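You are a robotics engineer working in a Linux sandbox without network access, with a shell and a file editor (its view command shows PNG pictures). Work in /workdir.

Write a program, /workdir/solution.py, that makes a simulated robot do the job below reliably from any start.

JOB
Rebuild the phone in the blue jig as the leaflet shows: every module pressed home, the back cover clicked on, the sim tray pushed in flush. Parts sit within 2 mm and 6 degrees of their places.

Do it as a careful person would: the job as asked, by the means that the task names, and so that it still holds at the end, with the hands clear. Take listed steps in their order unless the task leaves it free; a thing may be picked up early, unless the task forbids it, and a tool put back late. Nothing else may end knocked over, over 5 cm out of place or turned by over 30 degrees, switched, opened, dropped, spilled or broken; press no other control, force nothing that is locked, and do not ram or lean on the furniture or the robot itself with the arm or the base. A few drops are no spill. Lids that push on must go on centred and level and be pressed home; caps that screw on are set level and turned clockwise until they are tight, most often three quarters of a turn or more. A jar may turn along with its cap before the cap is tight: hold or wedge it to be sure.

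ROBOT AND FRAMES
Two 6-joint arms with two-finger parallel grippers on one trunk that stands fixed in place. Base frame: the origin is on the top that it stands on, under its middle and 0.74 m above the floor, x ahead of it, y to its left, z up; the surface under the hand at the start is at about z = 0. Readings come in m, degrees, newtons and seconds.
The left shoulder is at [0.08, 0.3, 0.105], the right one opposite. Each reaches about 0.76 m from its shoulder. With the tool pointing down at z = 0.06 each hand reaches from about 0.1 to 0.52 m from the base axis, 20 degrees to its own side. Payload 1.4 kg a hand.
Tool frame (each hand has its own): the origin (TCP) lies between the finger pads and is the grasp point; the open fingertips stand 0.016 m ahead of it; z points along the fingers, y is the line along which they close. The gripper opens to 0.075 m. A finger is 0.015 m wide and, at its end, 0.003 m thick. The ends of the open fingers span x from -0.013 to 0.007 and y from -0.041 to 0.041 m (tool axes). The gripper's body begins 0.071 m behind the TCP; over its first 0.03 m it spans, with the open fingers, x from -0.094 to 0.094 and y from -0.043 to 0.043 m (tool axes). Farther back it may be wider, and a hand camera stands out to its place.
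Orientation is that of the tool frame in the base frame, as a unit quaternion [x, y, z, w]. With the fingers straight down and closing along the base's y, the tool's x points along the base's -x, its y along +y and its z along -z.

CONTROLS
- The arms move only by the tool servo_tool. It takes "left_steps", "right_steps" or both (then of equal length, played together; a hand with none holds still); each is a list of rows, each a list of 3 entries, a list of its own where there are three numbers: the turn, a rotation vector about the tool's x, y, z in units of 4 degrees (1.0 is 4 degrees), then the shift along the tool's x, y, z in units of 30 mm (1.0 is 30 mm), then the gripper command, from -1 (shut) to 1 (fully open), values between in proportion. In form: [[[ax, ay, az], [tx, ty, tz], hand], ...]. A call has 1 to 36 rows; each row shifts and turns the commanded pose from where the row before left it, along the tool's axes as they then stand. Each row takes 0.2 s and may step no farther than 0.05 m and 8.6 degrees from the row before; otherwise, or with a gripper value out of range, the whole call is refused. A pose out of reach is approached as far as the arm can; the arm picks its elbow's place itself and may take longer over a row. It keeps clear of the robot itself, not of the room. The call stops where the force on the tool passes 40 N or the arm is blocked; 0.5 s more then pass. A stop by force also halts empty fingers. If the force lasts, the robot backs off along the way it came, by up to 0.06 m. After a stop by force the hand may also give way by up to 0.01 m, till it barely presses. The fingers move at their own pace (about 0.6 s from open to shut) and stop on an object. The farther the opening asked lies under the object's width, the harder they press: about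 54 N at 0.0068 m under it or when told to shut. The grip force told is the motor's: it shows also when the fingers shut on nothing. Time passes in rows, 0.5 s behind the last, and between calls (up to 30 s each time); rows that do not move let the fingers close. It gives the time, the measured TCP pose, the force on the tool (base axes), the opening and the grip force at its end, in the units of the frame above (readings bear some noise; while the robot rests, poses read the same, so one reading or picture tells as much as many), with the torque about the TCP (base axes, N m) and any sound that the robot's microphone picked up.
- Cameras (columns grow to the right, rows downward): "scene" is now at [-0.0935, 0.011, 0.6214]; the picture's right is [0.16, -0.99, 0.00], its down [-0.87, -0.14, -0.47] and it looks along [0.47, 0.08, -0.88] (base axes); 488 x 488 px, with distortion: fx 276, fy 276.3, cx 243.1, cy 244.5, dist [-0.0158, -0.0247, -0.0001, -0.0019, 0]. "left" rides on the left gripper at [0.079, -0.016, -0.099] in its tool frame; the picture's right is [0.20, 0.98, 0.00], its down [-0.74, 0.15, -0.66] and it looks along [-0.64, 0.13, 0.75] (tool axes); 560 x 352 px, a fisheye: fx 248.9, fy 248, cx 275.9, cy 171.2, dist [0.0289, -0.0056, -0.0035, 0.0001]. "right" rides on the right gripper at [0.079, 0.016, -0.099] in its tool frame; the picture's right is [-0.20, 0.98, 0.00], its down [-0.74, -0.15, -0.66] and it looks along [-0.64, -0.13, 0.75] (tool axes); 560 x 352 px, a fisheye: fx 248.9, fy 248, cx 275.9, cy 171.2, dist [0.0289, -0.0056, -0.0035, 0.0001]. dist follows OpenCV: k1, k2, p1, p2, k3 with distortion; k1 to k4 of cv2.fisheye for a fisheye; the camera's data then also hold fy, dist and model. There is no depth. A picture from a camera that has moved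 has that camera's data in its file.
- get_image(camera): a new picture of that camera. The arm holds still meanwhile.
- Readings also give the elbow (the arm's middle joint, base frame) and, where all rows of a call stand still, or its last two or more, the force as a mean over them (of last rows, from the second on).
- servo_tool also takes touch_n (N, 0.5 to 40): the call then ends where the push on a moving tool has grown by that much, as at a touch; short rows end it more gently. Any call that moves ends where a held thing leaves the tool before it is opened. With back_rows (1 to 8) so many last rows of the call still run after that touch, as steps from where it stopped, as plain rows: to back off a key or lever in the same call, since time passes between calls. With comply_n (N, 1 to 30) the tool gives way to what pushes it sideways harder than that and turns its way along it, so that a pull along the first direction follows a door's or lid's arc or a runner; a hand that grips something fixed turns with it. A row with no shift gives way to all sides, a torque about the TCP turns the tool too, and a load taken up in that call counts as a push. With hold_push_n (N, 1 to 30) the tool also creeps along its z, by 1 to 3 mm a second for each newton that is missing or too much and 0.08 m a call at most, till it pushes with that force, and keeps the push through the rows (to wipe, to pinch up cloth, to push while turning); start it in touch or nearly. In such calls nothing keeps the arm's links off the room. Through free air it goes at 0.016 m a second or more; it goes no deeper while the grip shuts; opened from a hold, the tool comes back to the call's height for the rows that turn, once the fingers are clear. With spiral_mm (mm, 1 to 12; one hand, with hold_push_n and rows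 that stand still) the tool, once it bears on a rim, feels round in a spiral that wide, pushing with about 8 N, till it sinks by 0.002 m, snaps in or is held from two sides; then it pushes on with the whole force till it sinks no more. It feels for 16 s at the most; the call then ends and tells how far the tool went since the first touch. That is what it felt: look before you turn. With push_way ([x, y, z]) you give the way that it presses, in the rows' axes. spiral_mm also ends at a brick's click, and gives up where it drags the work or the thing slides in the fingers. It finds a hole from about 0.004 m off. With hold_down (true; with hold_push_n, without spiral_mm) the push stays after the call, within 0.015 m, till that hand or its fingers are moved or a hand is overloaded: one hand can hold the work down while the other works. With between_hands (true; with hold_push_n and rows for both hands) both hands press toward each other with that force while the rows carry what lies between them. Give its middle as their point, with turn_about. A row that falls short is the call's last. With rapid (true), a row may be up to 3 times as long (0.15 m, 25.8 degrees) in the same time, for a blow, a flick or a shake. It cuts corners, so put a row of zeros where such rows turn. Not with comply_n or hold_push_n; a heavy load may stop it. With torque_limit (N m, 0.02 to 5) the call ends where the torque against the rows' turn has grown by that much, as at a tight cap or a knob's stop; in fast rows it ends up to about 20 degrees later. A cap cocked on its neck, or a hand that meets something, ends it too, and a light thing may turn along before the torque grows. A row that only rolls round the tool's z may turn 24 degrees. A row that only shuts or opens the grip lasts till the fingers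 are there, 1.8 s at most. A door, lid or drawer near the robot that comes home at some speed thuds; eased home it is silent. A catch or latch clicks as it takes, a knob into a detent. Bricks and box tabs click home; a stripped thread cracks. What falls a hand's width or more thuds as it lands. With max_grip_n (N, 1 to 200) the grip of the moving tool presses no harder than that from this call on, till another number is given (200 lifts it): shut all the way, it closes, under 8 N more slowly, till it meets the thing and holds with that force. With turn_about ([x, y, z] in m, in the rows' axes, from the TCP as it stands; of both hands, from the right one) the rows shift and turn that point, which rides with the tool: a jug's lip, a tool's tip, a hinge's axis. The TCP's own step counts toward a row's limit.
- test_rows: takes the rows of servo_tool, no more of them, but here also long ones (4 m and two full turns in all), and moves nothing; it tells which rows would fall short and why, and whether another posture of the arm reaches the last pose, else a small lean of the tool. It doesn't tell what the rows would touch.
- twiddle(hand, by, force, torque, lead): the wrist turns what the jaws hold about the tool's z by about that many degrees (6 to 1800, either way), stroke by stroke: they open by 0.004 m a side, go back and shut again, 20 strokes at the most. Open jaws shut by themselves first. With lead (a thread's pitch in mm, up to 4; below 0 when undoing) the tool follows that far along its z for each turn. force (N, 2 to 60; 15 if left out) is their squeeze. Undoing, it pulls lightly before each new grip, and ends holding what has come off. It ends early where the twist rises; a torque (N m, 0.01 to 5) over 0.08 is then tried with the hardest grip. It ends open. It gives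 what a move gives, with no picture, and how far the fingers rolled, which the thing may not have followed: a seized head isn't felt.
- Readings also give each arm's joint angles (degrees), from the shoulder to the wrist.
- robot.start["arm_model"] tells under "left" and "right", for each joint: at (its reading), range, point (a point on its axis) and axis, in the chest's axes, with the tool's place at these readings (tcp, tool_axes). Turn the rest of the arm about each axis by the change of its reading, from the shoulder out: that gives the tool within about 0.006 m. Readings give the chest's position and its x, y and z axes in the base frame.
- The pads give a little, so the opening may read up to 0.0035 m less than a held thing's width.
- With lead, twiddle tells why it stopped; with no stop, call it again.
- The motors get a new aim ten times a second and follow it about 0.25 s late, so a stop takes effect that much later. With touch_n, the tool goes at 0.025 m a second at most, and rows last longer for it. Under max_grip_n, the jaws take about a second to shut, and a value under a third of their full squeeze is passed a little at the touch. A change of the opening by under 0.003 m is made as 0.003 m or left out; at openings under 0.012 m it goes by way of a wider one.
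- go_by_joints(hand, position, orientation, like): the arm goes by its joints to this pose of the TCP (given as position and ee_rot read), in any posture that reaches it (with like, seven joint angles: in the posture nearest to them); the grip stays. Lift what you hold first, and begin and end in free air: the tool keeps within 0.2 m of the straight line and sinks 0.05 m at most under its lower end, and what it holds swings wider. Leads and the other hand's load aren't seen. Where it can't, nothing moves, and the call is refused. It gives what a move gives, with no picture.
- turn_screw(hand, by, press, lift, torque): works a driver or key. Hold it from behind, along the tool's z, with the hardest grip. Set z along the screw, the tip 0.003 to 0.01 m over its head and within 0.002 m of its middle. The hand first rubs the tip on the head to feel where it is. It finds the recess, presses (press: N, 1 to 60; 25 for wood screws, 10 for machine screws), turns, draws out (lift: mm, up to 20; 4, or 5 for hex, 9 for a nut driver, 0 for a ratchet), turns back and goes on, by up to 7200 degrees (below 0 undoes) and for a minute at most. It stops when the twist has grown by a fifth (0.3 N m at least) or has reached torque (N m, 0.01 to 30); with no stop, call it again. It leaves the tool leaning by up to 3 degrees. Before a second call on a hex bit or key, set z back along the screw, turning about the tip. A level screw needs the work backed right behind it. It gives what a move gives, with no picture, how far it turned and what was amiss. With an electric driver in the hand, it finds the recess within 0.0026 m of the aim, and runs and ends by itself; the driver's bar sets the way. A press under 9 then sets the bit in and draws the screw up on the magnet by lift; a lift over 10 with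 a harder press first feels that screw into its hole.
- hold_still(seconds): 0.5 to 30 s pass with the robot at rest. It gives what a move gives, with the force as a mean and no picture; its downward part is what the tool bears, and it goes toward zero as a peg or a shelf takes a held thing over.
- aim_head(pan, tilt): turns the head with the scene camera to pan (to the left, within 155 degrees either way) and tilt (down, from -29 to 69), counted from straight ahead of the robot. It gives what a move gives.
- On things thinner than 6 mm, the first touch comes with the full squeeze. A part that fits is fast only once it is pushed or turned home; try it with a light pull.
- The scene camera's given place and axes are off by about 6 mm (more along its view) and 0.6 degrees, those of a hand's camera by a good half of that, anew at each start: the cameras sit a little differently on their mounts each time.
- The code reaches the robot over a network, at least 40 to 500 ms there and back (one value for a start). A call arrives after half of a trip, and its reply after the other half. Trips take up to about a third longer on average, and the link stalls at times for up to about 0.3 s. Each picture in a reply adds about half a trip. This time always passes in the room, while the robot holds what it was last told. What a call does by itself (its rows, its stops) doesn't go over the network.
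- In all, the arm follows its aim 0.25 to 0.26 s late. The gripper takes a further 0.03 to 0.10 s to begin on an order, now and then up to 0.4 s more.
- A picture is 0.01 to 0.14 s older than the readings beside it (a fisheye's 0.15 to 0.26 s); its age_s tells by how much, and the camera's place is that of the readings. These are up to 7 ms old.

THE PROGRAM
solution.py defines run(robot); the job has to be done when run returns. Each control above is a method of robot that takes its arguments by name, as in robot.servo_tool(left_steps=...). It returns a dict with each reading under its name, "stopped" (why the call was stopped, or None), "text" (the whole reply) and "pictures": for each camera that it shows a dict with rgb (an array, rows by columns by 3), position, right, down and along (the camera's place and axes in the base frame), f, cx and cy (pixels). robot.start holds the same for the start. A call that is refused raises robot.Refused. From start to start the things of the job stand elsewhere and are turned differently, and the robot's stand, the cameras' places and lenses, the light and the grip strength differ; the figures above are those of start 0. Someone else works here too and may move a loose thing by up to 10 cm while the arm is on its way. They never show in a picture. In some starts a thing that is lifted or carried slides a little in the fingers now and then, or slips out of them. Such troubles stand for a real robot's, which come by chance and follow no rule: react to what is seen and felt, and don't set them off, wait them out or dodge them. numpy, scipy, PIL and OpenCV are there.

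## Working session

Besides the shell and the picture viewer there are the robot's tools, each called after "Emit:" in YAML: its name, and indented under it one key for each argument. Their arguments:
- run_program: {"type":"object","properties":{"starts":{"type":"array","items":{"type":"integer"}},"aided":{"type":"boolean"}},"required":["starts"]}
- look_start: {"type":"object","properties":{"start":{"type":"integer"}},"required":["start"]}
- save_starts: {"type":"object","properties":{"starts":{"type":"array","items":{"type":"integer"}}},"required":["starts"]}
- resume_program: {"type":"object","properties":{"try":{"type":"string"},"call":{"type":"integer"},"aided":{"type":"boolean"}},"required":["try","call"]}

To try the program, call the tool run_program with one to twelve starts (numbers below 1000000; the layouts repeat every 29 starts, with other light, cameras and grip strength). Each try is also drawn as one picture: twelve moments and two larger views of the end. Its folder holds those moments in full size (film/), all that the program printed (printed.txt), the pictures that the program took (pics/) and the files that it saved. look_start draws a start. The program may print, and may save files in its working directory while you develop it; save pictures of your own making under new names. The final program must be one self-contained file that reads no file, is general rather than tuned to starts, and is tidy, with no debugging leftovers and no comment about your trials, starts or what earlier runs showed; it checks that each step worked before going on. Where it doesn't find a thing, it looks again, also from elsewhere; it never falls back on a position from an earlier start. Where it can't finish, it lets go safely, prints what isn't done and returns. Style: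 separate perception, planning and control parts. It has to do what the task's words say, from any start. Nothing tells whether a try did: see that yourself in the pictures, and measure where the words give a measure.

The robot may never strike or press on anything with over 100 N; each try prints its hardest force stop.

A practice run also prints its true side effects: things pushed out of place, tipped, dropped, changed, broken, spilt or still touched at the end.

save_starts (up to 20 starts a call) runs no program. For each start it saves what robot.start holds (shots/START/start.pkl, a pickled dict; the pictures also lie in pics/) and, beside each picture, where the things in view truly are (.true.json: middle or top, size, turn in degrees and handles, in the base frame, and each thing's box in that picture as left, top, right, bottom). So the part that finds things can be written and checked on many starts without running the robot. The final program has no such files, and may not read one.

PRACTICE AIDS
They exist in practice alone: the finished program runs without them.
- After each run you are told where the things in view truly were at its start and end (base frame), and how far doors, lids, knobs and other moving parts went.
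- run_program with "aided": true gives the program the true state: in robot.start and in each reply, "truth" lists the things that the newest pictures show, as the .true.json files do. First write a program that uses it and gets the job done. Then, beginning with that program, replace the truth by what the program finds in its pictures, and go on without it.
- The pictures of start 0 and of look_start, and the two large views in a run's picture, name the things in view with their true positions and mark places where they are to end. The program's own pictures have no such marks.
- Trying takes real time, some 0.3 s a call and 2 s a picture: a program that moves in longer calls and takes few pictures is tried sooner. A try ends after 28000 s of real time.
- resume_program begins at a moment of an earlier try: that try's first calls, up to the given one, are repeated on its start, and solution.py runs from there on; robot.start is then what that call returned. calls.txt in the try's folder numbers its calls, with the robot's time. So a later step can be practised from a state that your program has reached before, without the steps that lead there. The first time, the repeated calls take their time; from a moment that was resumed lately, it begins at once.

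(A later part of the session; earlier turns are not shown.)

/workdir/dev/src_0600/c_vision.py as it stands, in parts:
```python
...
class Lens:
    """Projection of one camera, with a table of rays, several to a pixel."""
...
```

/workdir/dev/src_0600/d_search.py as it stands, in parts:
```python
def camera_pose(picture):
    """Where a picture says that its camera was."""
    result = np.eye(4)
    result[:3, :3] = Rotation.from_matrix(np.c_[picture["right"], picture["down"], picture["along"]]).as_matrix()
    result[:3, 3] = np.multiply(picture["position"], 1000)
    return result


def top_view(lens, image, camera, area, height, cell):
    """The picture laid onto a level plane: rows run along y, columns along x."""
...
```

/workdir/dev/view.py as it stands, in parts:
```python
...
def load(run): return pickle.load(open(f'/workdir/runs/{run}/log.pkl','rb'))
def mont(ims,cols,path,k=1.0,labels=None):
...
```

```bash
cd /workdir && grep -n -A45 "fit_in battery" runs/030_start71/log.txt | cut -c1-220; ls runs/030_start71/pics | tail -8
```

```text
616:== @378 fit_in battery wall 601
617-== @378 fetch battery wall 601
618-== @378 choose battery  wall 601
619-   #379 test every row is in reach
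620-== @379 pick battery right yaw 90 pitch 0 cost 2.4 wall 602
621-   #380 servo right rows 19  t=455.8 F=[0.9, 0.5, 0.7] op=55.1 gf=0.0 
622-   #381 picture 86 right
623-L86 mod m0.86 s1.5 jump [ 2.  -0.   0.8] tip [-43.5  23.9  54.2] | m0.93 e0.69 px2267 rel [-0.1  0.3  0.   0.  -0.   0. ] TRUE [ 324. -189.   17.] 26 tilt 0
624-   #382 servo right rows 2  t=457.6 F=[0.2, -0.4, 0.4] op=55.1 gf=0.0 
625-   #383 picture 87 right
626-L87 mod m0.84 s1.4 jump [0.5 0.  0. ] tip [-46.2  24.   26.3] | m0.90 e0.63 px2692 rel [-0.1  0.1 -0.  -0.   0.  -0.3] TRUE [ 324. -189.   17.] 26 tilt 0
627-   #384 servo right rows 3  t=459.6 F=[-1.0, -0.1, 0.5] op=55.1 gf=0.1 
628-   #385 servo right rows 2  t=460.7 F=[-0.7, -1.2, -1.0] op=55.1 gf=0.0 
629-   #386 servo right rows 2  t=461.8 F=[0.8, 0.8, -0.4] op=55.1 gf=0.1 
630-   #387 servo right rows 2  t=462.9 F=[-0.3, -0.3, -1.0] op=55.1 gf=0.0 
631-   #388 servo right rows 2  t=463.9 F=[-0.1, -0.3, 1.1] op=55.1 gf=0.1 
632-   #389 servo right rows 2  t=465.0 F=[2.3, 1.2, 0.8] op=55.1 gf=0.1 
633-   #390 servo right rows 2  t=466.1 F=[1.4, 1.7, -0.5] op=55.1 gf=0.0 
634-   #391 picture 88 right
635-L88 mod m0.84 s0.9 jump [-0.   0.2 -0.3] tip [-46.2  24.   16.6] | m0.88 e0.60 px2855 rel [-0.1  0.3 -0.  -0.   0.  -0.3] TRUE [ 324. -189.   17.] 26 tilt 0
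636-   #392 servo right rows 4 {'max_grip_n': 15.0} t=468.3 F=[1.6, 0.3, 0.4] op=42.1 gf=11.5 
637-held off [ 0.8   0.    0.92 -0.    0.1   0.  ]
638-   #393 servo right rows 4  t=469.8 F=[-0.4, -0.1, -1.3] op=42.1 gf=11.0 
639-== @393 lay_in battery wall 622
640-   #394 servo right rows 4  t=472.5 F=[-1.6, -0.6, -1.9] op=10.9 gf=0.0 NOTE ['stopped in row 4 (right hand): the held thing left the tool; the commanded pose is now the measured one']
641-TROUBLE battery the right hand did not get through: stopped in row 4 (right hand): the held thing left the tool; the commanded pose is now the measured one
642-== @394 recover battery wall 624
643-   #395 servo right rows 4 {'max_grip_n': 15.0} t=474.0 F=[0.1, -0.3, 0.1] op=0.0 gf=26.5 
644-   #396 servo right rows 1  t=475.3 F=[-0.5, 0.4, -0.7] op=46.5 gf=0.1 
645-== @396 survey wall 625
646-   #397 servo right rows 18  t=479.5 F=[0.4, 1.4, 0.3] op=46.5 gf=0.0 
647-   #398 picture 89 scene
648-afar 0.53 0.82 [316.  26.]
649-afar 0.51 0.58 [317.  26.]
650-afar 0.36 0.37 [363.  70.]
651-afar 0.64 0.83 [250. 242.]
652-afar 0.58 0.64 [250. 242.]
653-afar 0.31 0.45 [217. 224.]
654-afar 0.49 0.54 [ 372. -180.]
655-afar 0.3 0.52 [ 361. -213.]
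656-afar 0.74 0.89 [423.  87.]
657-afar 0.64 0.85 [423.  88.]
658-afar 0.52 0.76 [429.  67.]
659-   #399 aim_h right rows 0 {'pan': 23.1, 'tilt': 48.1} t=483.6 F=[0.4, -0.7, -1.0] op=46.5 gf=0.1 
660-   #400 picture 90 scene
661-afar 0.49 0.57 [ 370. -179.]
465_scene.json
465_scene.png
467_scene.json
467_scene.png
469_scene.json
469_scene.png
471_scene.json
471_scene.png
```

```bash
cd /workdir && nproc; cat dev/pic.py; cat dev/recs.py; python dev/pic.py 3 1 030_start71:89,90,91; sed -n 661,680p runs/030_start71/log.txt | cut -c1-150
```

```text
2
# pic.py RUN:N ... : the N-th pictures of a run (as numbered in log.txt), upright, side by side
import sys, pickle, numpy as np, cv2
sys.path.insert(0,'/workdir/dev')
from view import mont
out=[]; cache={}
cols=int(sys.argv[1]); k=float(sys.argv[2])
for a in sys.argv[3:]:
    run,ns=a.split(':')
    if run not in cache: cache[run]=pickle.load(open('/workdir/runs/%s/rec.pkl'%run,'rb'))
    d=cache[run]; pics=[(kk['camera'],r) for n,kk,r in d['rec'] if n=='get_image']
    for n in ns.split(','):
        cam,r=pics[int(n)-1-d.get('first_pic',0)]; im=r['pictures'][cam]['rgb']
        im=np.ascontiguousarray(im if cam=='scene' else im[::-1,::-1])
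        out.append(cv2.putText(cv2.copyMakeBorder(im[:352] if cam!='scene' else im[60:412],0,0,0,560-im.shape[1],cv2.BORDER_CONSTANT),n,(3,14),0,0.5,(255,255,0)))
mont(out,cols,'/workdir/pics/a.png',k)
from core import *
import pickle
def looks_of(run):
    d=pickle.load(open('/workdir/runs/%s/rec.pkl'%run,'rb')); lenses={s:Lens(d['start']['pictures'][s]) for s in ('left','right')}
    pics=[(k['camera'],r) for n,k,r in d['rec'] if n=='get_image']
    first=min(d['looks']) if d['looks'] else 0
    if 'first_pic' in d: first=d['first_pic']+1
    out={}
    for n,l in d['looks'].items():
        cam,r=pics[n-first]; assert cam==l['side']
        out[n]=dict(l,lens=lenses[cam],img=r['pictures'][cam]['rgb'].astype(np.float32),reply=r,run=run,n=n)
    return out
PARTS={p.name:p for p in LEAFLET_ORDER}
afar 0.49 0.57 [ 370. -179.]
afar 0.4 0.62 [247. 243.]
afar 0.4 0.67 [247. 243.]
   #401 aim_h right rows 0 {'pan': -16.9, 'tilt': 48.1} t=486.6 F=[-0.2, 0.8, 0.0] op=46.5 gf=0.0 
   #402 picture 91 scene
afar 0.49 0.52 [ 374. -182.]
afar 0.4 0.67 [252. 241.]
afar 0.39 0.64 [252. 241.]
TROUBLE battery the module rest is nowhere to be seen
== @402 recover battery wall 642
== @402 survey wall 642
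   #403 aim_h right rows 0 {'pan': 3.1, 'tilt': 48.1} t=489.2 F=[-0.1, 0.8, 0.0] op=46.5 gf=0.1 
   #404 picture 92 scene
afar 0.53 0.83 [316.  26.]
afar 0.5 0.58 [317.  26.]
afar 0.36 0.38 [363.  70.]
afar 0.63 0.83 [250. 243.]
afar 0.59 0.65 [250. 242.]
afar 0.31 0.44 [218. 224.]
afar 0.49 0.54 [ 372. -180.]
```

View /workdir/pics/a.png

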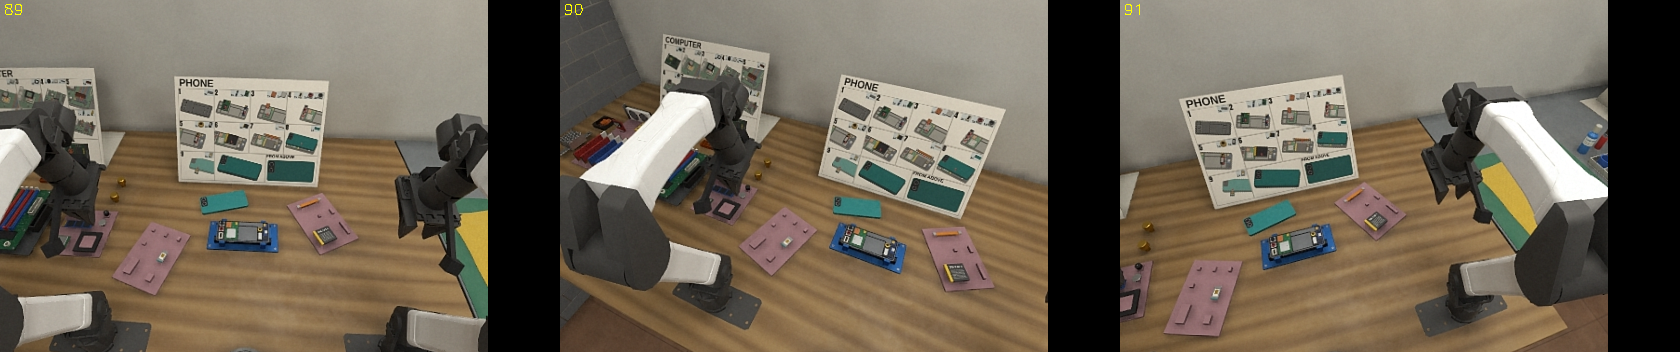

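```bash
cd /workdir && grep -l "held thing left" runs/*/log.txt; for r in $(grep -l "held thing left" runs/02[2-6]*/log.txt); do echo "== $r"; grep -B7 -A1 "held thing left" $r | head -14 | cut -c1-230; done; grep -h "held off" runs/030*/log.txt | awk '{print}' | head -0; for s in 59 61 62 64 65 71; do grep -A40 "pick battery" runs/030_start$s/log.txt | grep -m1 "held off"; done; grep -h ADOPT runs/02[4-9]*/log.txt | wc -l
```

```text
runs/022_start5/log.txt
runs/024_start30/log.txt
runs/024_start39/log.txt
runs/030_start71/log.txt
== runs/022_start5/log.txt
L108 mod m0.80 s1.1 jump [ 0.4 -0.2 -0.2] tip [-46.2  24.6  17.2] | m0.87 e0.60 px2786 rel [-0.2  0.4  0.  -0.  -0.  -0. ] TRUE [ 183. -124.   17.] 20 tilt 0
   #415 servo right rows 4 {'max_grip_n': 15} t=450.9 F=[-0.1, -0.1, 0.6] op=42.0 gf=9.3 
   #416 picture 109 right
L109 mod m0.80 s0.6 jump [ 0.1 -0.  -0.1] tip [-46.4  24.6  16.9] | m0.84 e0.56 px2164 rel [-0.5  0.4  0.  -0.  -0.  -0.2] TRUE [ 183. -124.   17.] 20 tilt 0
held off [ 0.01  0.    0.09  0.   -0.21  0.  ]
   #417 servo right rows 3  t=452.7 F=[-0.1, -0.8, -2.1] op=42.0 gf=9.6 
== @417 place  battery right yaw 90 pitch 0 cost 6.8 wall 694
   #418 servo right rows 11  t=454.6 F=[0.6, 1.7, -0.4] op=28.2 gf=0.1 NOTE ['stopped in row 6 (right hand): the held thing left the tool; the commanded pose is now the measured one']
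TROUBLE battery the right hand was stopped on its way
== runs/024_start30/log.txt
   #47 picture 13 left
L13 boa m0.89 s0.9 jump [ 0.6  0.  -0.2] tip [-44.9  30.1  13. ] | m0.81 e0.79 px3833 rel [ 0.1 -0.  -0.  -0.   0.  -0.2] TRUE [299. 282.  16.] 2 tilt 0
   #48 servo left rows 4 {'max_grip_n': 15.0} t=70.1 F=[-0.3, 0.1, -0.4] op=31.4 gf=10.9 
held off [0.75 0.   1.14 0.   0.36 0.  ]
   #49 servo left rows 4  t=71.6 F=[-0.2, -0.1, -1.5] op=31.4 gf=10.2 
== @49 lay_in main board wall 119
   #50 servo left rows 4  t=73.1 F=[1.4, 0.3, -0.3] op=31.4 gf=10.3 
   #51 servo left rows 11  t=77.4 F=[0.6, -0.7, 0.3] op=0.0 gf=1.9 NOTE ['stopped in row 11 (left hand): the held thing left the tool; the commanded pose is now the measured one']
TROUBLE main board the left hand did not get through: stopped in row 11 (left hand): the held thing left the tool; the commanded pose is now the measured one
== @51 recover main board wall 127
== runs/024_start39/log.txt
   #203 servo left rows 2  t=251.5 F=[0.7, -0.6, 0.7] op=18.4 gf=0.1 
   #204 servo left rows 2  t=252.5 F=[-2.0, 1.0, 0.2] op=18.4 gf=0.1 
   #205 picture 53 left
L53 jig m0.88 s1.0 jump [-0.1 -0.1 -0.1] tip [-15.   54.7  30.7] | m0.95 e0.81 px745 rel [ 2.2 -0.4  2.3 -2.3 -7.9 -3.5] TRUE [304.  74.  29.] -2 tilt 9
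   #206 servo left rows 3  t=254.9 F=[0.8, -1.3, 1.1] op=18.4 gf=0.1 
   #207 servo left rows 4 {'max_grip_n': 15.0} t=256.9 F=[-0.2, -0.7, 0.0] op=8.9 gf=30.2 
held off [-0.04  0.    0.    0.    0.04  0.  ]
   #208 servo left rows 4  t=258.0 F=[2.0, -1.7, -0.2] op=0.0 gf=21.7 NOTE ['stopped in row 2 (left hand): the held thing left the tool; the commanded pose is now the measured one']
TROUBLE earpiece the left hand did not get through: stopped in row 2 (left hand): the held thing left the tool; the commanded pose is now the measured one
== @208 recover earpiece wall 504
held off [ 0.17 -0.    1.37 -0.    0.24  0.  ]
held off [ 0.32 -0.   -0.51 -0.   -0.12  0.  ]
held off [ 0.34 -0.    0.25  0.    0.04 -0.  ]
held off [ 0.78 -0.    0.48 -0.    0.01 -0.  ]
held off [ 0.62 -0.    0.5   0.    0.25 -0.  ]
held off [ 0.8   0.    0.92 -0.    0.1   0.  ]
7
```

```bash
cd /workdir && grep -B22 -A12 "MISS 2 \[2.2 3.7" runs/030_start62/log.txt | cut -c1-200; grep -B14 -A26 "TROUBLE" runs/030_start64/log.txt | cut -c1-200
```

```text
   #96 servo left rows 4  t=109.5 F=[1.1, -1.8, 3.1] op=0.7 gf=0.0 
touch [ 0.1  -0.82  0.65]
   #97 servo left rows 3  t=110.7 F=[0.9, -0.5, 10.9] op=0.7 gf=0.1 
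   #98 servo left rows 3  t=111.9 F=[0.5, 0.0, 15.4] op=0.7 gf=0.0 NOTE ['heard: snap']
   #99 servo left rows 5  t=113.5 F=[1.7, -1.4, 2.5] op=0.7 gf=0.1 
after [-0.84 -1.08 -0.65] True
   #100 servo left rows 3  t=114.7 F=[0.3, -0.2, -0.7] op=0.7 gf=0.1 
RESULT main board (array([268.,  -1.,  29.]), 0.0, 0, array([28., 31.])) (array([268., -30.,  26.]), 0.0, 0, array([22., 30.]))
== @100 fit_in radio shield wall 167
== @100 fetch radio shield wall 167
== @100 choose radio shield  wall 167
   #101 test every row is in reach
== @101 pick radio shield left yaw 0 pitch 0 cost 1.7 wall 167
   #102 servo left rows 10  t=117.5 F=[-1.8, -0.1, -0.1] op=22.7 gf=0.0 
   #103 picture 23 left
L23 boa m0.88 s2.5 jump [-0.4 -1.2  0.5] tip [ 61.1 -39.7  49.1] | m0.86 e0.87 px649 rel [ 0.2 -0.1  0.   0.  -0.   0.4] TRUE [417. 153.  15.] 14 tilt 0
   #104 servo left rows 2  t=119.2 F=[4.0, -1.0, 2.0] op=22.7 gf=0.0 
   #105 picture 24 left
L24 boa m0.87 s1.5 jump [ 0.   0.  -0.3] tip [ 59.7 -39.2  22.5] | m0.89 e0.75 px715 rel [ 0.2 -0.1 -0.  -0.   0.  -1. ] TRUE [417. 153.  15.] 14 tilt 0
   #106 servo left rows 3  t=120.8 F=[1.2, 0.1, 3.5] op=22.7 gf=0.0 
MISS 1 [2.2 3.8]
   #107 servo left rows 2  t=121.8 F=[-0.8, -0.2, 2.0] op=22.7 gf=0.1 
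MISS 2 [2.2 3.7]
   #108 servo left rows 2  t=122.8 F=[0.7, -0.1, 3.6] op=22.7 gf=0.0 
MISS 3 [1.9 3.5]
   #109 servo left rows 2  t=123.8 F=[-0.6, -0.3, 2.4] op=22.7 gf=0.0 
MISS 4 [1.8 3.5]
   #110 servo left rows 2  t=124.9 F=[-3.1, 1.5, 3.4] op=22.7 gf=0.0 
MISS 5 [1.8 3.4]
   #111 servo left rows 2  t=125.9 F=[-1.2, 0.2, 3.9] op=22.7 gf=0.1 
MISS 6 [0.5 3.2]
   #112 servo left rows 2  t=126.9 F=[-1.6, 0.3, 3.5] op=22.6 gf=0.0 
MISS 7 [0.8 3.1]
   #113 servo left rows 2  t=127.9 F=[-1.9, 0.6, 3.5] op=22.7 gf=0.2 
   #114 picture 25 left
   #499 servo left rows 3  t=618.1 F=[-1.0, 0.4, 0.2] op=15.2 gf=15.2 
insert -7 [-0.28  0.9  -0.48]
   #500 servo left rows 3  t=619.4 F=[-1.4, 1.5, -0.1] op=15.2 gf=15.5 
insert -10 [-1.03  1.05 -0.19]
   #501 servo left rows 3  t=620.7 F=[-0.9, 0.0, 0.6] op=15.2 gf=15.1 
insert -12 [-1.88  1.53 -0.39]
   #502 servo left rows 1  t=621.8 F=[-0.8, 0.9, 0.7] op=20.2 gf=0.1 
   #503 servo left rows 6  t=623.7 F=[0.7, -0.6, 0.5] op=20.2 gf=0.0 
   #504 picture 121 left
L121 jig m0.74 s0.8 jump [-0.4  0.2 -0.2] tip [-68.3  29.8  23. ] | m0.96 e0.70 px480 rel [-19.8   0.4   0.    0.   -2.6  -1.8] TRUE [235.  49.  25.] -1 tilt 3
== @504 push_flush sim tray wall 855
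== @504 first_reachable  wall 855
   #505 test every row is in reach
   #506 servo left rows 4  t=626.0 F=[1.3, 2.5, 0.8] op=0.0 gf=5.4 NOTE ["left hand out of reach, approached as far as the arm can: row 3 (row 3: the arm would meet the robot's body; s"]
TROUBLE sim tray the left hand did not get through: out of reach
== @506 recover sim tray wall 857
== @506 survey wall 857
   #507 servo left rows 5  t=627.7 F=[-0.1, 1.3, -1.1] op=0.0 gf=5.8 
   #508 servo left rows 14  t=631.2 F=[0.2, 0.5, -1.6] op=0.0 gf=6.0 
   #509 picture 122 scene
afar 0.58 0.87 [273.   9.]
afar 0.54 0.72 [273.   9.]
== @509 push_flush sim tray wall 863
== @509 first_reachable  wall 863
   #510 test every row is in reach
   #511 servo left rows 16  t=636.3 F=[0.8, 0.0, 0.5] op=0.0 gf=6.2 
   #512 servo left rows 2  t=637.4 F=[0.0, -0.9, -0.4] op=0.0 gf=5.5 
   #513 servo left rows 2  t=638.5 F=[0.3, 0.2, -0.1] op=0.0 gf=5.7 
   #514 servo left rows 2  t=639.6 F=[0.4, 0.2, -1.1] op=0.0 gf=5.5 
   #515 picture 123 left
L123 jig m0.70 s2.5 jump [-0.5 -0.2 -0.8] tip [-57.   28.8  20. ]
   #516 servo left rows 4  t=641.7 F=[-1.2, 0.3, 1.6] op=0.0 gf=5.7 
   #517 servo left rows 5  t=643.4 F=[-4.9, -0.4, 3.2] op=0.0 gf=6.2 
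   #518 servo left rows 7  t=645.5 F=[-7.1, 1.0, 6.8] op=0.0 gf=5.9 
   #519 servo left rows 10  t=648.2 F=[-8.8, 3.1, 7.7] op=0.0 gf=6.0 
   #520 servo left rows 6  t=650.1 F=[-14.4, 1.8, 9.0] op=0.0 gf=6.1 
   #521 servo left rows 5  t=651.8 F=[-7.1, 2.1, 6.0] op=0.0 gf=6.3 
pushed [-12.79   0.48   0.22]
   #522 servo left rows 2  t=652.9 F=[0.2, -0.8, 0.9] op=0.0 gf=5.3 
== @522 is_flush sim tray wall 887
== @522 first_reachable  wall 887
```

```bash
cd /workdir && grep -A22 "MISS 7 \[0.8 3.1" runs/030_start62/log.txt | cut -c1-200; grep -A45 "@522 is_flush" runs/030_start64/log.txt | cut -c1-200; grep -h -E "^pushed|^protrusion" runs/030*/log.txt | cut -c1-200
```

```text
MISS 7 [0.8 3.1]
   #113 servo left rows 2  t=127.9 F=[-1.9, 0.6, 3.5] op=22.7 gf=0.2 
   #114 picture 25 left
L25 boa m0.87 s0.8 jump [-0.1 -0.6  0.1] tip [ 59.3 -41.2  17.2] | m0.85 e0.77 px741 rel [ 0.2 -0.1  0.   0.   0.   0.2] TRUE [417. 153.  15.] 14 tilt 0
   #115 servo left rows 2  t=129.4 F=[3.3, -1.8, 3.2] op=22.7 gf=0.1 
   #116 servo left rows 2  t=130.4 F=[-2.8, -0.3, 3.1] op=22.7 gf=0.0 
   #117 servo left rows 2  t=131.5 F=[-1.7, -0.4, 4.4] op=22.7 gf=0.1 
   #118 servo left rows 2  t=132.5 F=[-2.1, 0.0, 4.5] op=22.7 gf=0.0 
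   #119 servo left rows 2  t=133.5 F=[-2.7, 0.2, 3.8] op=22.7 gf=0.0 
   #120 servo left rows 2  t=134.5 F=[-2.7, 0.8, 3.7] op=22.7 gf=0.0 
   #121 servo left rows 2  t=135.5 F=[-3.2, -0.2, 2.8] op=22.7 gf=0.1 
   #122 servo left rows 2  t=136.5 F=[-2.9, 0.1, 3.0] op=22.7 gf=0.1 
   #123 picture 26 left
L26 boa m0.87 s0.8 jump [ 0.1 -0.5  0.1] tip [ 61.5 -41.   14.9] | m0.80 e0.81 px748 rel [ 0.2 -0.1  0.   0.  -0.   0.6] TRUE [417. 153.  15.] 14 tilt 0
   #124 servo left rows 2  t=137.9 F=[-1.5, 0.0, 3.9] op=22.7 gf=0.1 
   #125 servo left rows 2  t=138.9 F=[-1.9, -0.2, 2.4] op=22.7 gf=0.1 
   #126 servo left rows 2  t=139.9 F=[0.1, -0.8, 3.2] op=22.7 gf=0.2 
   #127 servo left rows 2  t=140.9 F=[0.0, 1.1, 2.2] op=22.7 gf=0.0 
   #128 servo left rows 2  t=141.9 F=[0.2, 0.4, 2.3] op=22.7 gf=0.1 
   #129 servo left rows 2  t=142.9 F=[-6.3, 2.8, 0.7] op=22.7 gf=0.1 
MISS 6 [0.8 2.4]
   #130 servo left rows 2  t=143.9 F=[-2.9, -0.4, 1.2] op=22.7 gf=0.0 
MISS 7 [0.9 2.2]
== @522 is_flush sim tray wall 887
== @522 first_reachable  wall 887
   #523 test every row is in reach
   #524 servo left rows 5  t=654.8 F=[0.5, -0.4, -1.0] op=0.0 gf=5.8 
   #525 servo left rows 9  t=657.3 F=[-1.5, 0.9, -0.5] op=74.8 gf=0.1 
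   #526 picture 124 left
L124 jig m0.79 s2.0 jump [ 0.7 -0.2 -0.2] tip [-29.4  29.4  51.7]
   #527 picture 125 left
protrusion [-0.49 -0.23  0.05  0.17  0.29  0.32  0.34  0.35  0.37  0.37  0.39  0.48  0.64  0.67  0.57  0.46  0.38  0.31  0.23  0.2   0.18  0.07 -0.12]
== @527 first_reachable  wall 895
   #528 test left hand would fall short: row 3 (row 3: the arm would meet the robot's body; short by 0.021 m and 0.0 degrees; another posture of the arm reaches th
   #529 servo left rows 14  t=662.6 F=[-0.3, -1.1, -1.4] op=74.8 gf=0.1 
   #530 test every row is in reach
   #531 servo right rows 22  t=668.0 F=[-0.3, 0.2, 0.0] op=0.0 gf=44.1 
   #532 servo right rows 2  t=669.1 F=[-0.6, 2.0, -0.8] op=0.0 gf=44.6 
   #533 servo right rows 2  t=670.2 F=[-0.6, -2.7, 1.4] op=0.0 gf=44.3 
   #534 servo right rows 2  t=671.3 F=[0.5, -0.5, 0.6] op=0.0 gf=44.7 
   #535 servo right rows 2  t=672.4 F=[-0.9, -0.8, -0.1] op=0.0 gf=44.2 
   #536 servo right rows 2  t=673.5 F=[-0.6, -0.2, 0.3] op=0.0 gf=44.3 
   #537 servo right rows 2  t=674.7 F=[0.1, -1.8, 0.4] op=0.0 gf=44.5 
   #538 picture 126 right
L126 jig m0.72 s2.3 jump [-2.4 -0.3 -0.9] tip [-59.5  29.   18.6]
   #539 servo right rows 2  t=676.3 F=[-0.2, -1.0, -0.2] op=0.0 gf=44.4 
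   #540 servo right rows 2  t=677.5 F=[0.4, 1.6, -0.8] op=0.0 gf=44.5 
   #541 picture 127 right
L127 jig m0.71 s1.8 jump [ 0.1  0.1 -0.3] tip [-56.4  29.3  19.1]
   #542 servo right rows 4  t=679.5 F=[0.2, 1.7, -0.3] op=0.0 gf=43.9 
   #543 servo right rows 5  t=681.3 F=[-0.8, 0.4, 0.5] op=0.0 gf=44.5 
   #544 servo right rows 5  t=683.0 F=[-0.2, 0.1, -0.7] op=0.0 gf=44.2 
   #545 servo right rows 5  t=684.7 F=[-1.9, 0.8, 0.2] op=0.0 gf=44.6 
   #546 servo right rows 6  t=686.6 F=[-9.4, 3.4, 1.0] op=0.0 gf=44.8 
   #547 servo right rows 5  t=688.3 F=[0.0, -0.9, 0.4] op=0.0 gf=44.5 
pushed [ 0.15 -0.57 -2.06]
   #548 servo right rows 4  t=689.8 F=[0.5, -0.1, -0.5] op=0.0 gf=44.6 
== @548 is_flush sim tray wall 927
== @548 first_reachable  wall 927
   #549 test every row is in reach
   #550 servo right rows 5  t=691.7 F=[-0.5, -0.1, -0.9] op=0.0 gf=44.5 
   #551 servo right rows 9  t=694.2 F=[-0.7, -0.4, 0.1] op=74.9 gf=0.0 
   #552 picture 128 right
L128 jig m0.78 s2.8 jump [ 0.3 -0.4 -0.3] tip [-29.6  29.2  52.6]
   #553 picture 129 right
protrusion [ 0.18 -0.13 -0.34 -0.52 -0.54 -0.49 -0.41 -0.37 -0.43 -0.55 -0.63 -0.67 -0.71 -0.7  -0.64 -0.54 -0.45 -0.39 -0.37 -0.42 -0.47 -0.68 -0.87]
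RESULT sim tray (array([253.,  49.,  25.]), 0.0, 0, array([25., 26.])) (array([268.,  20.,  26.]), 0.0, 0, array([22., 30.]))
== @553 retire wall 934
   #554 servo right rows 19  t=700.5 F=[-0.8, 1.0, -0.6] op=74.9 gf=0.1 
pushed [-0.5   1.51 -3.86]
protrusion [ 0.1  -0.17 -0.44 -0.61 -0.59 -0.57 -0.52 -0.52 -0.56 -0.64 -0.7  -0.74 -0.77 -0.74 -0.66 -0.56 -0.46 -0.41 -0.42 -0.48 -0.53 -0.75 -0.92]
pushed [-0.2  -1.12 -0.82]
protrusion [-0.02 -0.27 -0.44 -0.54 -0.51 -0.52 -0.49 -0.51 -0.59 -0.67 -0.71 -0.73 -0.74 -0.71 -0.62 -0.51 -0.42 -0.4  -0.43 -0.49 -0.62 -0.83 -0.94]
pushed [-0.73  2.54 -0.46]
protrusion [ 0.05 -0.23 -0.39 -0.52 -0.59 -0.59 -0.59 -0.6  -0.62 -0.65 -0.69 -0.74 -0.78 -0.77 -0.71 -0.62 -0.52 -0.46 -0.43 -0.45 -0.5  -0.6  -0.82]
pushed [-12.79   0.48   0.22]
protrusion [-0.49 -0.23  0.05  0.17  0.29  0.32  0.34  0.35  0.37  0.37  0.39  0.48  0.64  0.67  0.57  0.46  0.38  0.31  0.23  0.2   0.18  0.07 -0.12]
pushed [ 0.15 -0.57 -2.06]
protrusion [ 0.18 -0.13 -0.34 -0.52 -0.54 -0.49 -0.41 -0.37 -0.43 -0.55 -0.63 -0.67 -0.71 -0.7  -0.64 -0.54 -0.45 -0.39 -0.37 -0.42 -0.47 -0.68 -0.87]
pushed [ 0.02  2.81 -3.77]
protrusion [ 0.16 -0.16 -0.42 -0.62 -0.6  -0.57 -0.51 -0.49 -0.56 -0.66 -0.73 -0.76 -0.78 -0.76 -0.68 -0.56 -0.45 -0.41 -0.43 -0.49 -0.58 -0.79 -0.96]
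```

```bash
cd /workdir && cat > dev/t50.py <<'E'
import sys,pickle,numpy as np
np.set_printoptions(suppress=True,linewidth=200,precision=2)
d=pickle.load(open('/workdir/runs/%s/rec.pkl'%sys.argv[1],'rb'))
for i in range(int(sys.argv[2])-1,int(sys.argv[3])):
    n,k,r=d['rec'][i]
    if n!='servo_tool': continue
    h='left' if 'left_steps' in k else 'right'
    print(i+1,np.array(r[h+'_joint angles']),np.array(r[h+'_position'])*1000,r[h+'_force'],r[h+'_torque'],'rows sum',np.sum([x[1] for x in k[h+'_steps']],0)*30)
print(d['start']['arm_model']['left']['range'])
E
python dev/t50.py 030_start62 102 140; sed -n '/MISS 7 \[0.9 2.2/,/lay_in/p' runs/030_start62/log.txt | cut -c1-200 | head -30; python dev/pic.py 2 1.5 030_start62:24,25
```

```text
102 [19.3 33.4  0.  74.7 70.4 90.6 31.6] [417.1 152.   65.1] [-1.8, -0.1, -0.1] [0.01, -0.07, 0.0] rows sum [-158.53  144.46    0.67]
104 [19.7 34.4  0.  79.1 65.3 90.5 31.3] [415.5 150.2  38.8] [4.0, -1.0, 2.0] [-0.01, -0.15, 0.04] rows sum [ 3.41 -1.91 29.83]
106 [19.5 34.4  0.  80.3 64.1 90.  31.1] [414.6 150.4  34.1] [1.2, 0.1, 3.5] [-0.05, -0.38, -0.01] rows sum [-1.5   1.63  8.52]
107 [19.5 34.4  0.  80.3 64.1 90.  31.1] [414.7 150.6  34. ] [-0.8, -0.2, 2.0] [0.01, -0.19, -0.01] rows sum [-1.3   1.    1.21]
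108 [19.5 34.4  0.  80.3 64.  90.1 31.3] [414.8 150.6  33.8] [0.7, -0.1, 3.6] [-0.02, -0.4, -0.02] rows sum [-0.65  0.12  1.12]
109 [19.5 34.4  0.  80.3 64.  90.1 31.3] [414.9 150.6  33.8] [-0.6, -0.3, 2.4] [-0.03, -0.28, 0.0] rows sum [-0.53  0.12  1.06]
110 [19.5 34.4  0.  80.3 64.  90.1 31.3] [414.9 150.7  33.7] [-3.1, 1.5, 3.4] [-0.02, -0.33, -0.03] rows sum [-0.5   0.    1.06]
111 [19.5 34.4  0.  80.4 63.7 90.2 31.2] [416.  150.4  33.5] [-1.2, 0.2, 3.9] [-0.08, -0.31, 0.02] rows sum [-0.5  -0.    1.03]
112 [19.5 34.4  0.  80.4 63.7 90.2 31.2] [416.  150.   33.4] [-1.6, 0.3, 3.5] [-0.06, -0.35, 0.04] rows sum [-0.03 -0.1   0.94]
113 [19.5 34.4  0.  80.4 63.7 90.2 31.2] [416.2 150.3  33.4] [-1.9, 0.6, 3.5] [-0.03, -0.33, 0.08] rows sum [-0.24  0.32  0.96]
115 [19.4 34.4  0.  80.6 63.1 90.2 31. ] [417.7 150.3  32.3] [3.3, -1.8, 3.2] [0.01, -0.26, 0.02] rows sum [-0.4   0.78  1.1 ]
116 [19.4 34.5  0.  80.6 63.1 90.2 31. ] [417.4 150.3  31.8] [-2.8, -0.3, 3.1] [-0.02, -0.42, -0.05] rows sum [1.03 0.59 0.47]
117 [19.4 34.4  0.  80.7 63.  90.2 31.1] [417.4 150.4  31.6] [-1.7, -0.4, 4.4] [-0.01, -0.45, 0.0] rows sum [0.1  0.47 0.49]
118 [19.4 34.4  0.  80.8 62.9 90.2 31. ] [417.3 150.6  31.2] [-2.1, 0.0, 4.5] [0.0, -0.5, 0.02] rows sum [0.13 0.46 0.46]
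119 [19.4 34.4  0.  80.8 62.9 90.2 31. ] [417.3 150.6  31.2] [-2.7, 0.2, 3.8] [0.03, -0.43, -0.07] rows sum [-0.97 -0.24 -0.54]
120 [19.4 34.4  0.  80.8 62.9 90.2 31. ] [417.3 150.6  31.2] [-2.7, 0.8, 3.7] [0.01, -0.35, -0.09] rows sum [-0.21  0.2   0.07]
121 [19.2 34.6  0.  80.7 62.9 90.1 31. ] [418.1 151.7  31. ] [-3.2, -0.2, 2.8] [0.03, -0.22, -0.09] rows sum [-0.    0.32  0.24]
122 [19.2 34.6  0.  80.7 62.9 90.1 31. ] [418.1 151.6  31. ] [-2.9, 0.1, 3.0] [0.02, -0.26, -0.05] rows sum [ 0.72 -0.53  0.14]
124 [19.2 34.7  0.  80.7 63.1 90.  31.2] [417.2 151.2  29.9] [-1.5, 0.0, 3.9] [0.0, -0.32, -0.03] rows sum [1.35 0.57 0.93]
125 [19.2 34.7  0.  80.7 63.1 90.  31.2] [417.1 151.2  30.2] [-1.9, -0.2, 2.4] [0.0, -0.18, -0.02] rows sum [ 0.74 -0.62 -3.22]
126 [19.4 34.7  0.  81.1 62.9 90.4 31.5] [415.5 151.4  28.3] [0.1, -0.8, 3.2] [-0.04, -0.3, -0.02] rows sum [ 0.47 -0.22 -0.03]
127 [19.5 34.8  0.  80.8 63.3 90.3 31.4] [415.1 150.9  28.6] [0.0, 1.1, 2.2] [-0.04, -0.14, 0.02] rows sum [-1.12 -1.58 -1.7 ]
128 [19.4 34.7  0.  81.1 62.9 90.3 31.4] [415.7 151.3  28.3] [0.2, 0.4, 2.3] [-0.04, -0.31, 0.02] rows sum [-0.94 -0.62 -0.19]
129 [19.6 34.7  0.  81.3 62.7 90.4 31.4] [415.2 150.3  27.6] [-6.3, 2.8, 0.7] [-0.02, -0.2, -0.03] rows sum [ 0.56  0.31 -0.65]
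130 [19.3 34.6  0.  81.3 62.7 90.2 31.4] [415.8 152.   27.8] [-2.9, -0.4, 1.2] [0.05, -0.09, -0.03] rows sum [-2.02  2.54 -0.79]
131 [19.3 34.7  0.  81.1 63.  90.2 31.3] [415.6 152.1  27.8] [-2.0, 0.2, 2.9] [-0.04, -0.26, 0.03] rows sum [0.6  0.35 3.29]
133 [19.3 34.7  0.  80.9 63.1 90.4 31.3] [415.7 152.   28.8] [-2.6, 0.7, -0.5] [-0.01, -0.06, -0.02] rows sum [-0.6  -1.35 -4.49]
134 [19.4 34.8  0.  80.8 63.1 90.4 31.3] [416.2 151.6  28.8] [-3.3, 0.9, 1.0] [-0.1, -0.27, 0.01] rows sum [ 0.55 -0.67  1.29]
135 [19.4 34.8  0.  80.8 63.1 90.3 31. ] [416.  151.3  29. ] [0.3, -0.4, 0.9] [0.02, 0.01, -0.04] rows sum [ 0.12 -0.95 -1.77]
136 [19.5 34.9  0.  80.6 63.4 90.3 31. ] [415.8 150.9  29.1] [-1.9, 1.4, 0.0] [-0.04, -0.13, 0.0] rows sum [ 0.11 -0.59 -0.49]
137 [19.5 34.9  0.  80.5 63.4 90.3 31. ] [415.8 150.9  29.1] [-1.1, 1.1, 1.1] [-0.05, -0.14, 0.03] rows sum [0.51 0.23 0.81]
138 [19.4 35.1  0.  80.3 63.6 90.3 31. ] [415.9 151.2  29.4] [-2.5, 0.6, 0.2] [-0.03, -0.17, 0.04] rows sum [-0.08 -0.12 -0.26]
139 [19.5 35.1  0.  80.3 63.6 90.3 31. ] [415.9 150.9  29.4] [-0.6, 0.3, 1.0] [0.01, -0.04, 0.04] rows sum [ 0.05 -0.35 -0.21]
140 [19.5 35.   0.  80.4 63.5 90.3 31. ] [415.9 150.5  28.9] [-4.7, 1.2, 0.7] [-0.01, -0.17, 0.0] rows sum [-0.18  0.09 -0.16]
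[[-148.0, 173.0], [-88.0, 118.0], [0.0, 0.0], [2.0, 175.0], [-88.0, 88.0], [2.0, 178.0], [-118.0, 118.0]]
MISS 7 [0.9 2.2]
   #131 servo left rows 2  t=144.9 F=[-2.0, 0.2, 2.9] op=22.7 gf=0.1 
   #132 picture 27 left
L27 boa m0.86 s0.4 jump [-0.1  0.  -0. ] tip [ 59.1 -39.5  11.8] | m0.81 e0.76 px788 rel [ 0.2 -0.1  0.   0.   0.   0.2] TRUE [417. 153.  15.] 14 tilt 0
   #133 servo left rows 2  t=146.4 F=[-2.6, 0.7, -0.5] op=22.7 gf=0.0 
   #134 servo left rows 2  t=147.4 F=[-3.3, 0.9, 1.0] op=22.7 gf=0.0 
   #135 servo left rows 2  t=148.4 F=[0.3, -0.4, 0.9] op=22.7 gf=0.0 
   #136 servo left rows 2  t=149.4 F=[-1.9, 1.4, 0.0] op=22.7 gf=0.0 
   #137 servo left rows 2  t=150.4 F=[-1.1, 1.1, 1.1] op=22.7 gf=0.2 
   #138 servo left rows 2  t=151.4 F=[-2.5, 0.6, 0.2] op=22.7 gf=0.0 
   #139 servo left rows 2  t=152.4 F=[-0.6, 0.3, 1.0] op=22.7 gf=0.0 
   #140 servo left rows 2  t=153.4 F=[-4.7, 1.2, 0.7] op=22.7 gf=0.2 
   #141 picture 28 left
L28 boa m0.87 s0.9 jump [ 0.1  0.7 -0.2] tip [ 60.1 -39.2  12.6] | m0.77 e0.82 px773 rel [ 0.1 -0.2  0.   0.   0.   0.6] TRUE [417. 153.  15.] 14 tilt 0
   #142 servo left rows 4 {'max_grip_n': 15.0} t=155.3 F=[1.8, -1.2, 0.6] op=12.1 gf=19.6 
held off [-2.06  0.    2.1  -0.   -0.11 -0.  ]
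   #143 servo left rows 4  t=156.7 F=[0.4, -0.3, -0.9] op=12.1 gf=20.3 
== @143 lay_in radio shield wall 214
```

View /workdir/pics/a.png

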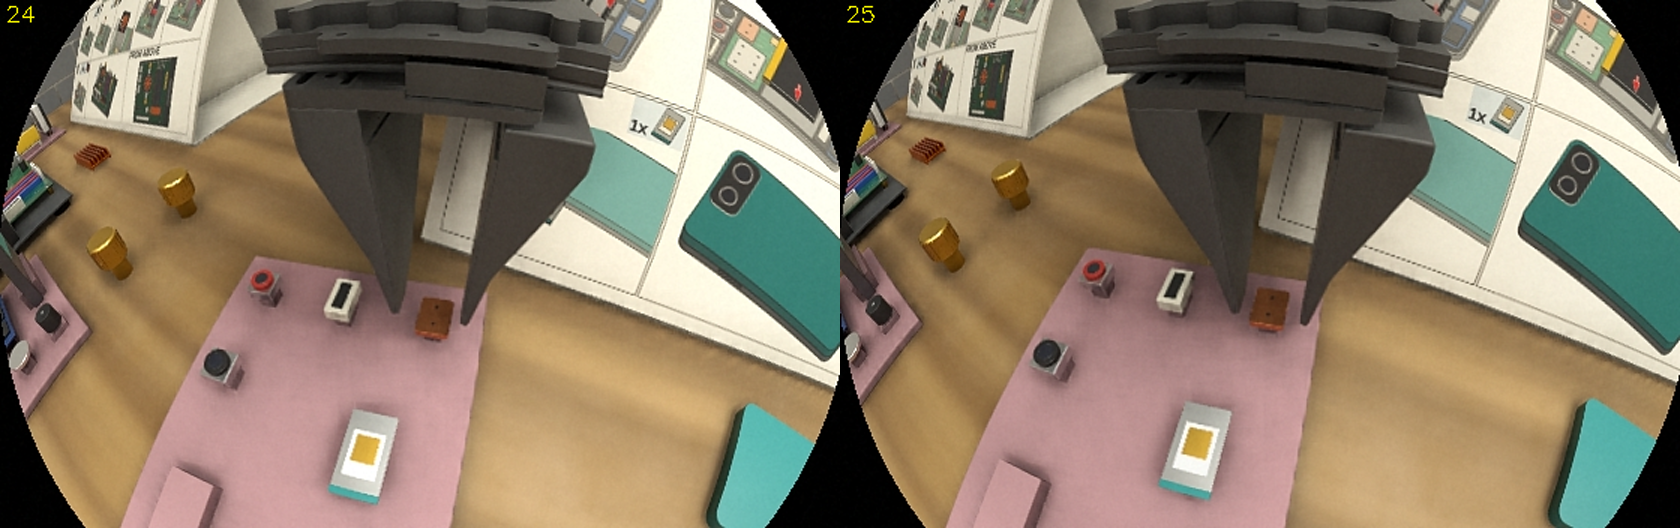

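```bash
cd /workdir && cat > dev/t51.py <<'E'
import json,glob,numpy as np
np.set_printoptions(suppress=True,linewidth=200,precision=0)
for s in range(20):
    T={}
    for f in glob.glob('/workdir/shots/%d/pics/*.true.json'%s):
        d=json.load(open(f)); d=d if isinstance(d,list) else d.get('things',d)
        for t in d: T[t['name']]=t
    if s==0: print(list(T)); print([t for n,t in T.items() if 'leaflet' in n])
    out=[]
    for key in ('phone leaflet','phone frame','board rest','module rest','back cover','hard disk'):
        t=next((t for n,t in T.items() if key in n),None)
        out.append('%s %s %s'%(key[:7],np.array(t['centre'][:2])*1000,t['yaw']) if t else key[:7]+' -')
    print(s,' | '.join(out))
E
python dev/t51.py
```

```text
['earpiece', 'phone battery', 'loaded sim tray', 'main board', 'shield plate', 'radio shield', 'large camera', 'small camera', 'port board', 'loudspeaker', 'link strip', 'back cover', 'thumb nut', 'board rest', 'beeper']
[]
0 phone l - | phone f - | board r [272. 249.] -90.0 | module  - | back co [314.  92.] 84.0 | hard di -
1 phone l - | phone f - | board r [344. 253.] -88.0 | module  - | back co [416.  36.] -89.0 | hard di -
2 phone l - | phone f - | board r - | module  - | back co [440. -28.] 59.0 | hard di -
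3 phone l - | phone f - | board r - | module  - | back co [178. -81.] -83.0 | hard di -
4 phone l - | phone f - | board r - | module  - | back co [392. -51.] 77.0 | hard di -
5 phone l - | phone f - | board r [316. 308.] -108.0 | module  - | back co [424.  22.] 86.0 | hard di -
6 phone l - | phone f - | board r - | module  - | back co [415. 139.] -83.0 | hard di -
7 phone l - | phone f [318. 120.] -90.0 | board r [334. 342.] -124.0 | module  - | back co [443. 123.] 54.0 | hard di -
8 phone l - | phone f - | board r - | module  - | back co [126. -66.] 69.0 | hard di -
9 phone l - | phone f - | board r [292. 288.] -99.0 | module  - | back co [443. 152.] 4.0 | hard di -
10 phone l - | phone f - | board r - | module  - | back co [424.  -8.] 87.0 | hard di -
11 phone l - | phone f [318. 120.] -90.0 | board r [346. 276.] -96.0 | module  - | back co [436.  61.] 19.0 | hard di -
12 phone l - | phone f - | board r - | module  - | back co [418.  81.] -79.0 | hard di -
13 phone l - | phone f - | board r - | module  - | back co [428.  81.] -74.0 | hard di -
14 phone l - | phone f - | board r - | module  - | back co [433. -39.] 143.0 | hard di [360. 370.] 0.0
15 phone l - | phone f - | board r - | module  - | back co [169.  37.] -175.0 | hard di -
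16 phone l [522. 167.] -101.0 | phone f - | board r - | module  - | back co [112. 115.] 171.0 | hard di -
17 phone l - | phone f [268. 120.] -90.0 | board r [281. 351.] -106.0 | module  - | back co [381.  77.] -129.0 | hard di -
18 phone l - | phone f - | board r [284. 254.] -84.0 | module  - | back co [163.  23.] 14.0 | hard di -
19 phone l - | phone f - | board r - | module  - | back co [332. -31.] 31.0 | hard di -
```

View /workdir/runs/030_start62/film.png

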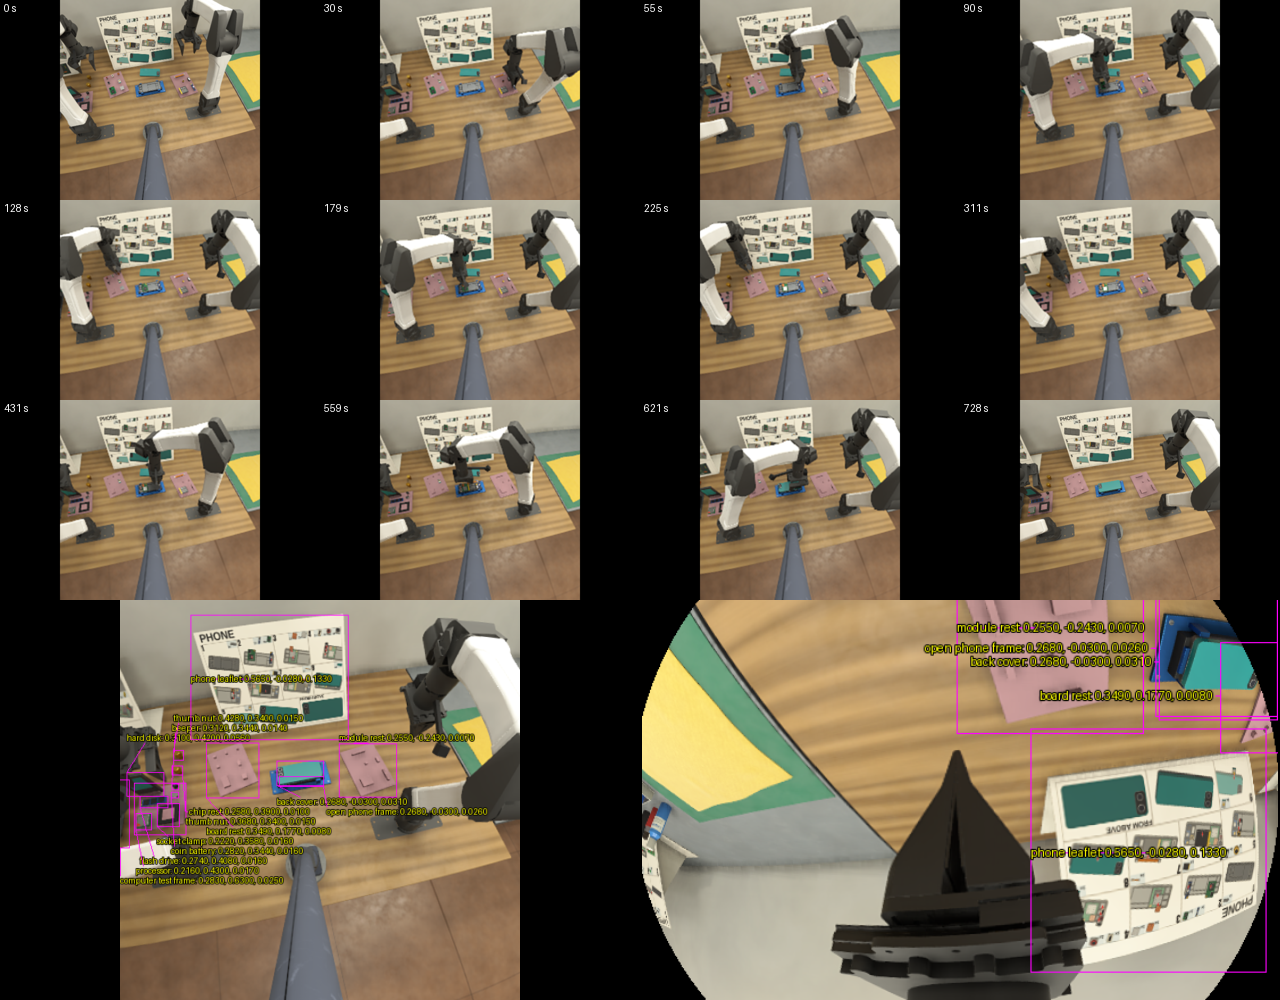

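```bash
cd /workdir && cat > dev/t52.py <<'E'
from core import *
import pickle,json,re
for f in glob.glob('/workdir/shots/16/pics/*.true.json'):
    for t in json.load(open(f)):
        if 'leaflet' in t['name']: print(t)
out=[]
for s in range(20):
    st=pickle.load(open('/workdir/shots/%d/start.pkl'%s,'rb')); pic=st['pictures']['scene']; lens=Lens(pic)
    seen,inside,_=top_view(lens,pic['rgb'].astype(np.float32),camera_pose(pic),(40,720,-450,500),0,3)
    im=np.ascontiguousarray((seen*inside[...,None]).astype(np.uint8).transpose(1,0,2)[::-1,::-1])
    for x in (400,500,600): cv2.line(im,(0,int((720-x)/3)),(12,int((720-x)/3)),(255,255,0))
    out.append(cv2.putText(im,str(s),(3,220),0,0.6,(255,255,0),2))
mont(out,5,'/workdir/pics/a.png',1)
E
cd dev && OMP_NUM_THREADS=1 python t52.py
```

```text
Traceback (most recent call last):
  File "/workdir/dev/t52.py", line 5, in <module>
    if 'leaflet' in t['name']: print(t)
                    ~^^^^^^^^
TypeError: string indices must be integers, not 'str'
```

View /workdir/pics/a.png

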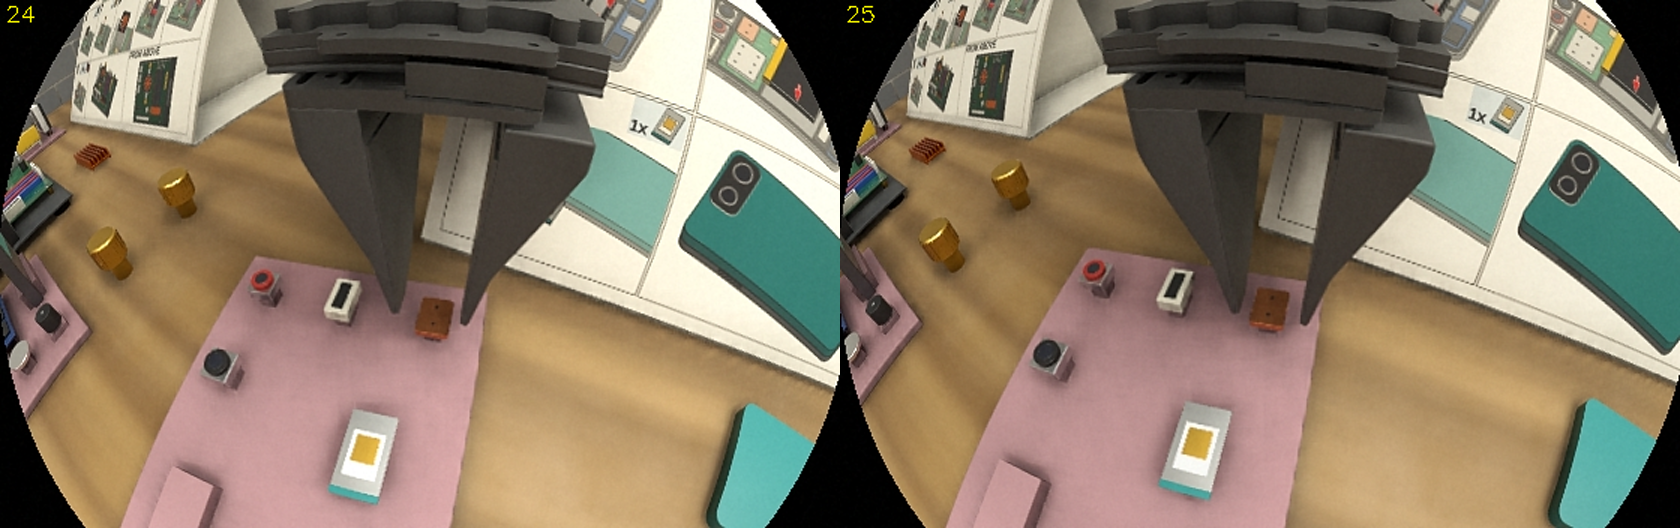

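```bash
cd /workdir/dev && sed -i "s/for t in json.load(open(f)):/for t in json.load(open(f))['things']:/" t52.py && OMP_NUM_THREADS=1 python t52.py
```

```text
{'name': 'phone leaflet', 'centre': [0.522, 0.167, 0.133], 'size': [0.42, 0.193, 0.265], 'yaw': -101.0, 'tilt': 0, 'foot_top_z': [0.0, 0.265], 'box': [176, -12, 366, 166]}
{'name': 'phone leaflet', 'centre': [0.522, 0.167, 0.133], 'size': [0.42, 0.193, 0.265], 'yaw': -101.0, 'tilt': 0, 'foot_top_z': [0.0, 0.265], 'box': [443, 10, 563, 221]}
{'name': 'phone leaflet', 'centre': [0.522, 0.167, 0.133], 'size': [0.42, 0.193, 0.265], 'yaw': -101.0, 'tilt': 0, 'foot_top_z': [0.0, 0.265], 'box': [4, -15, 326, 427]}
```

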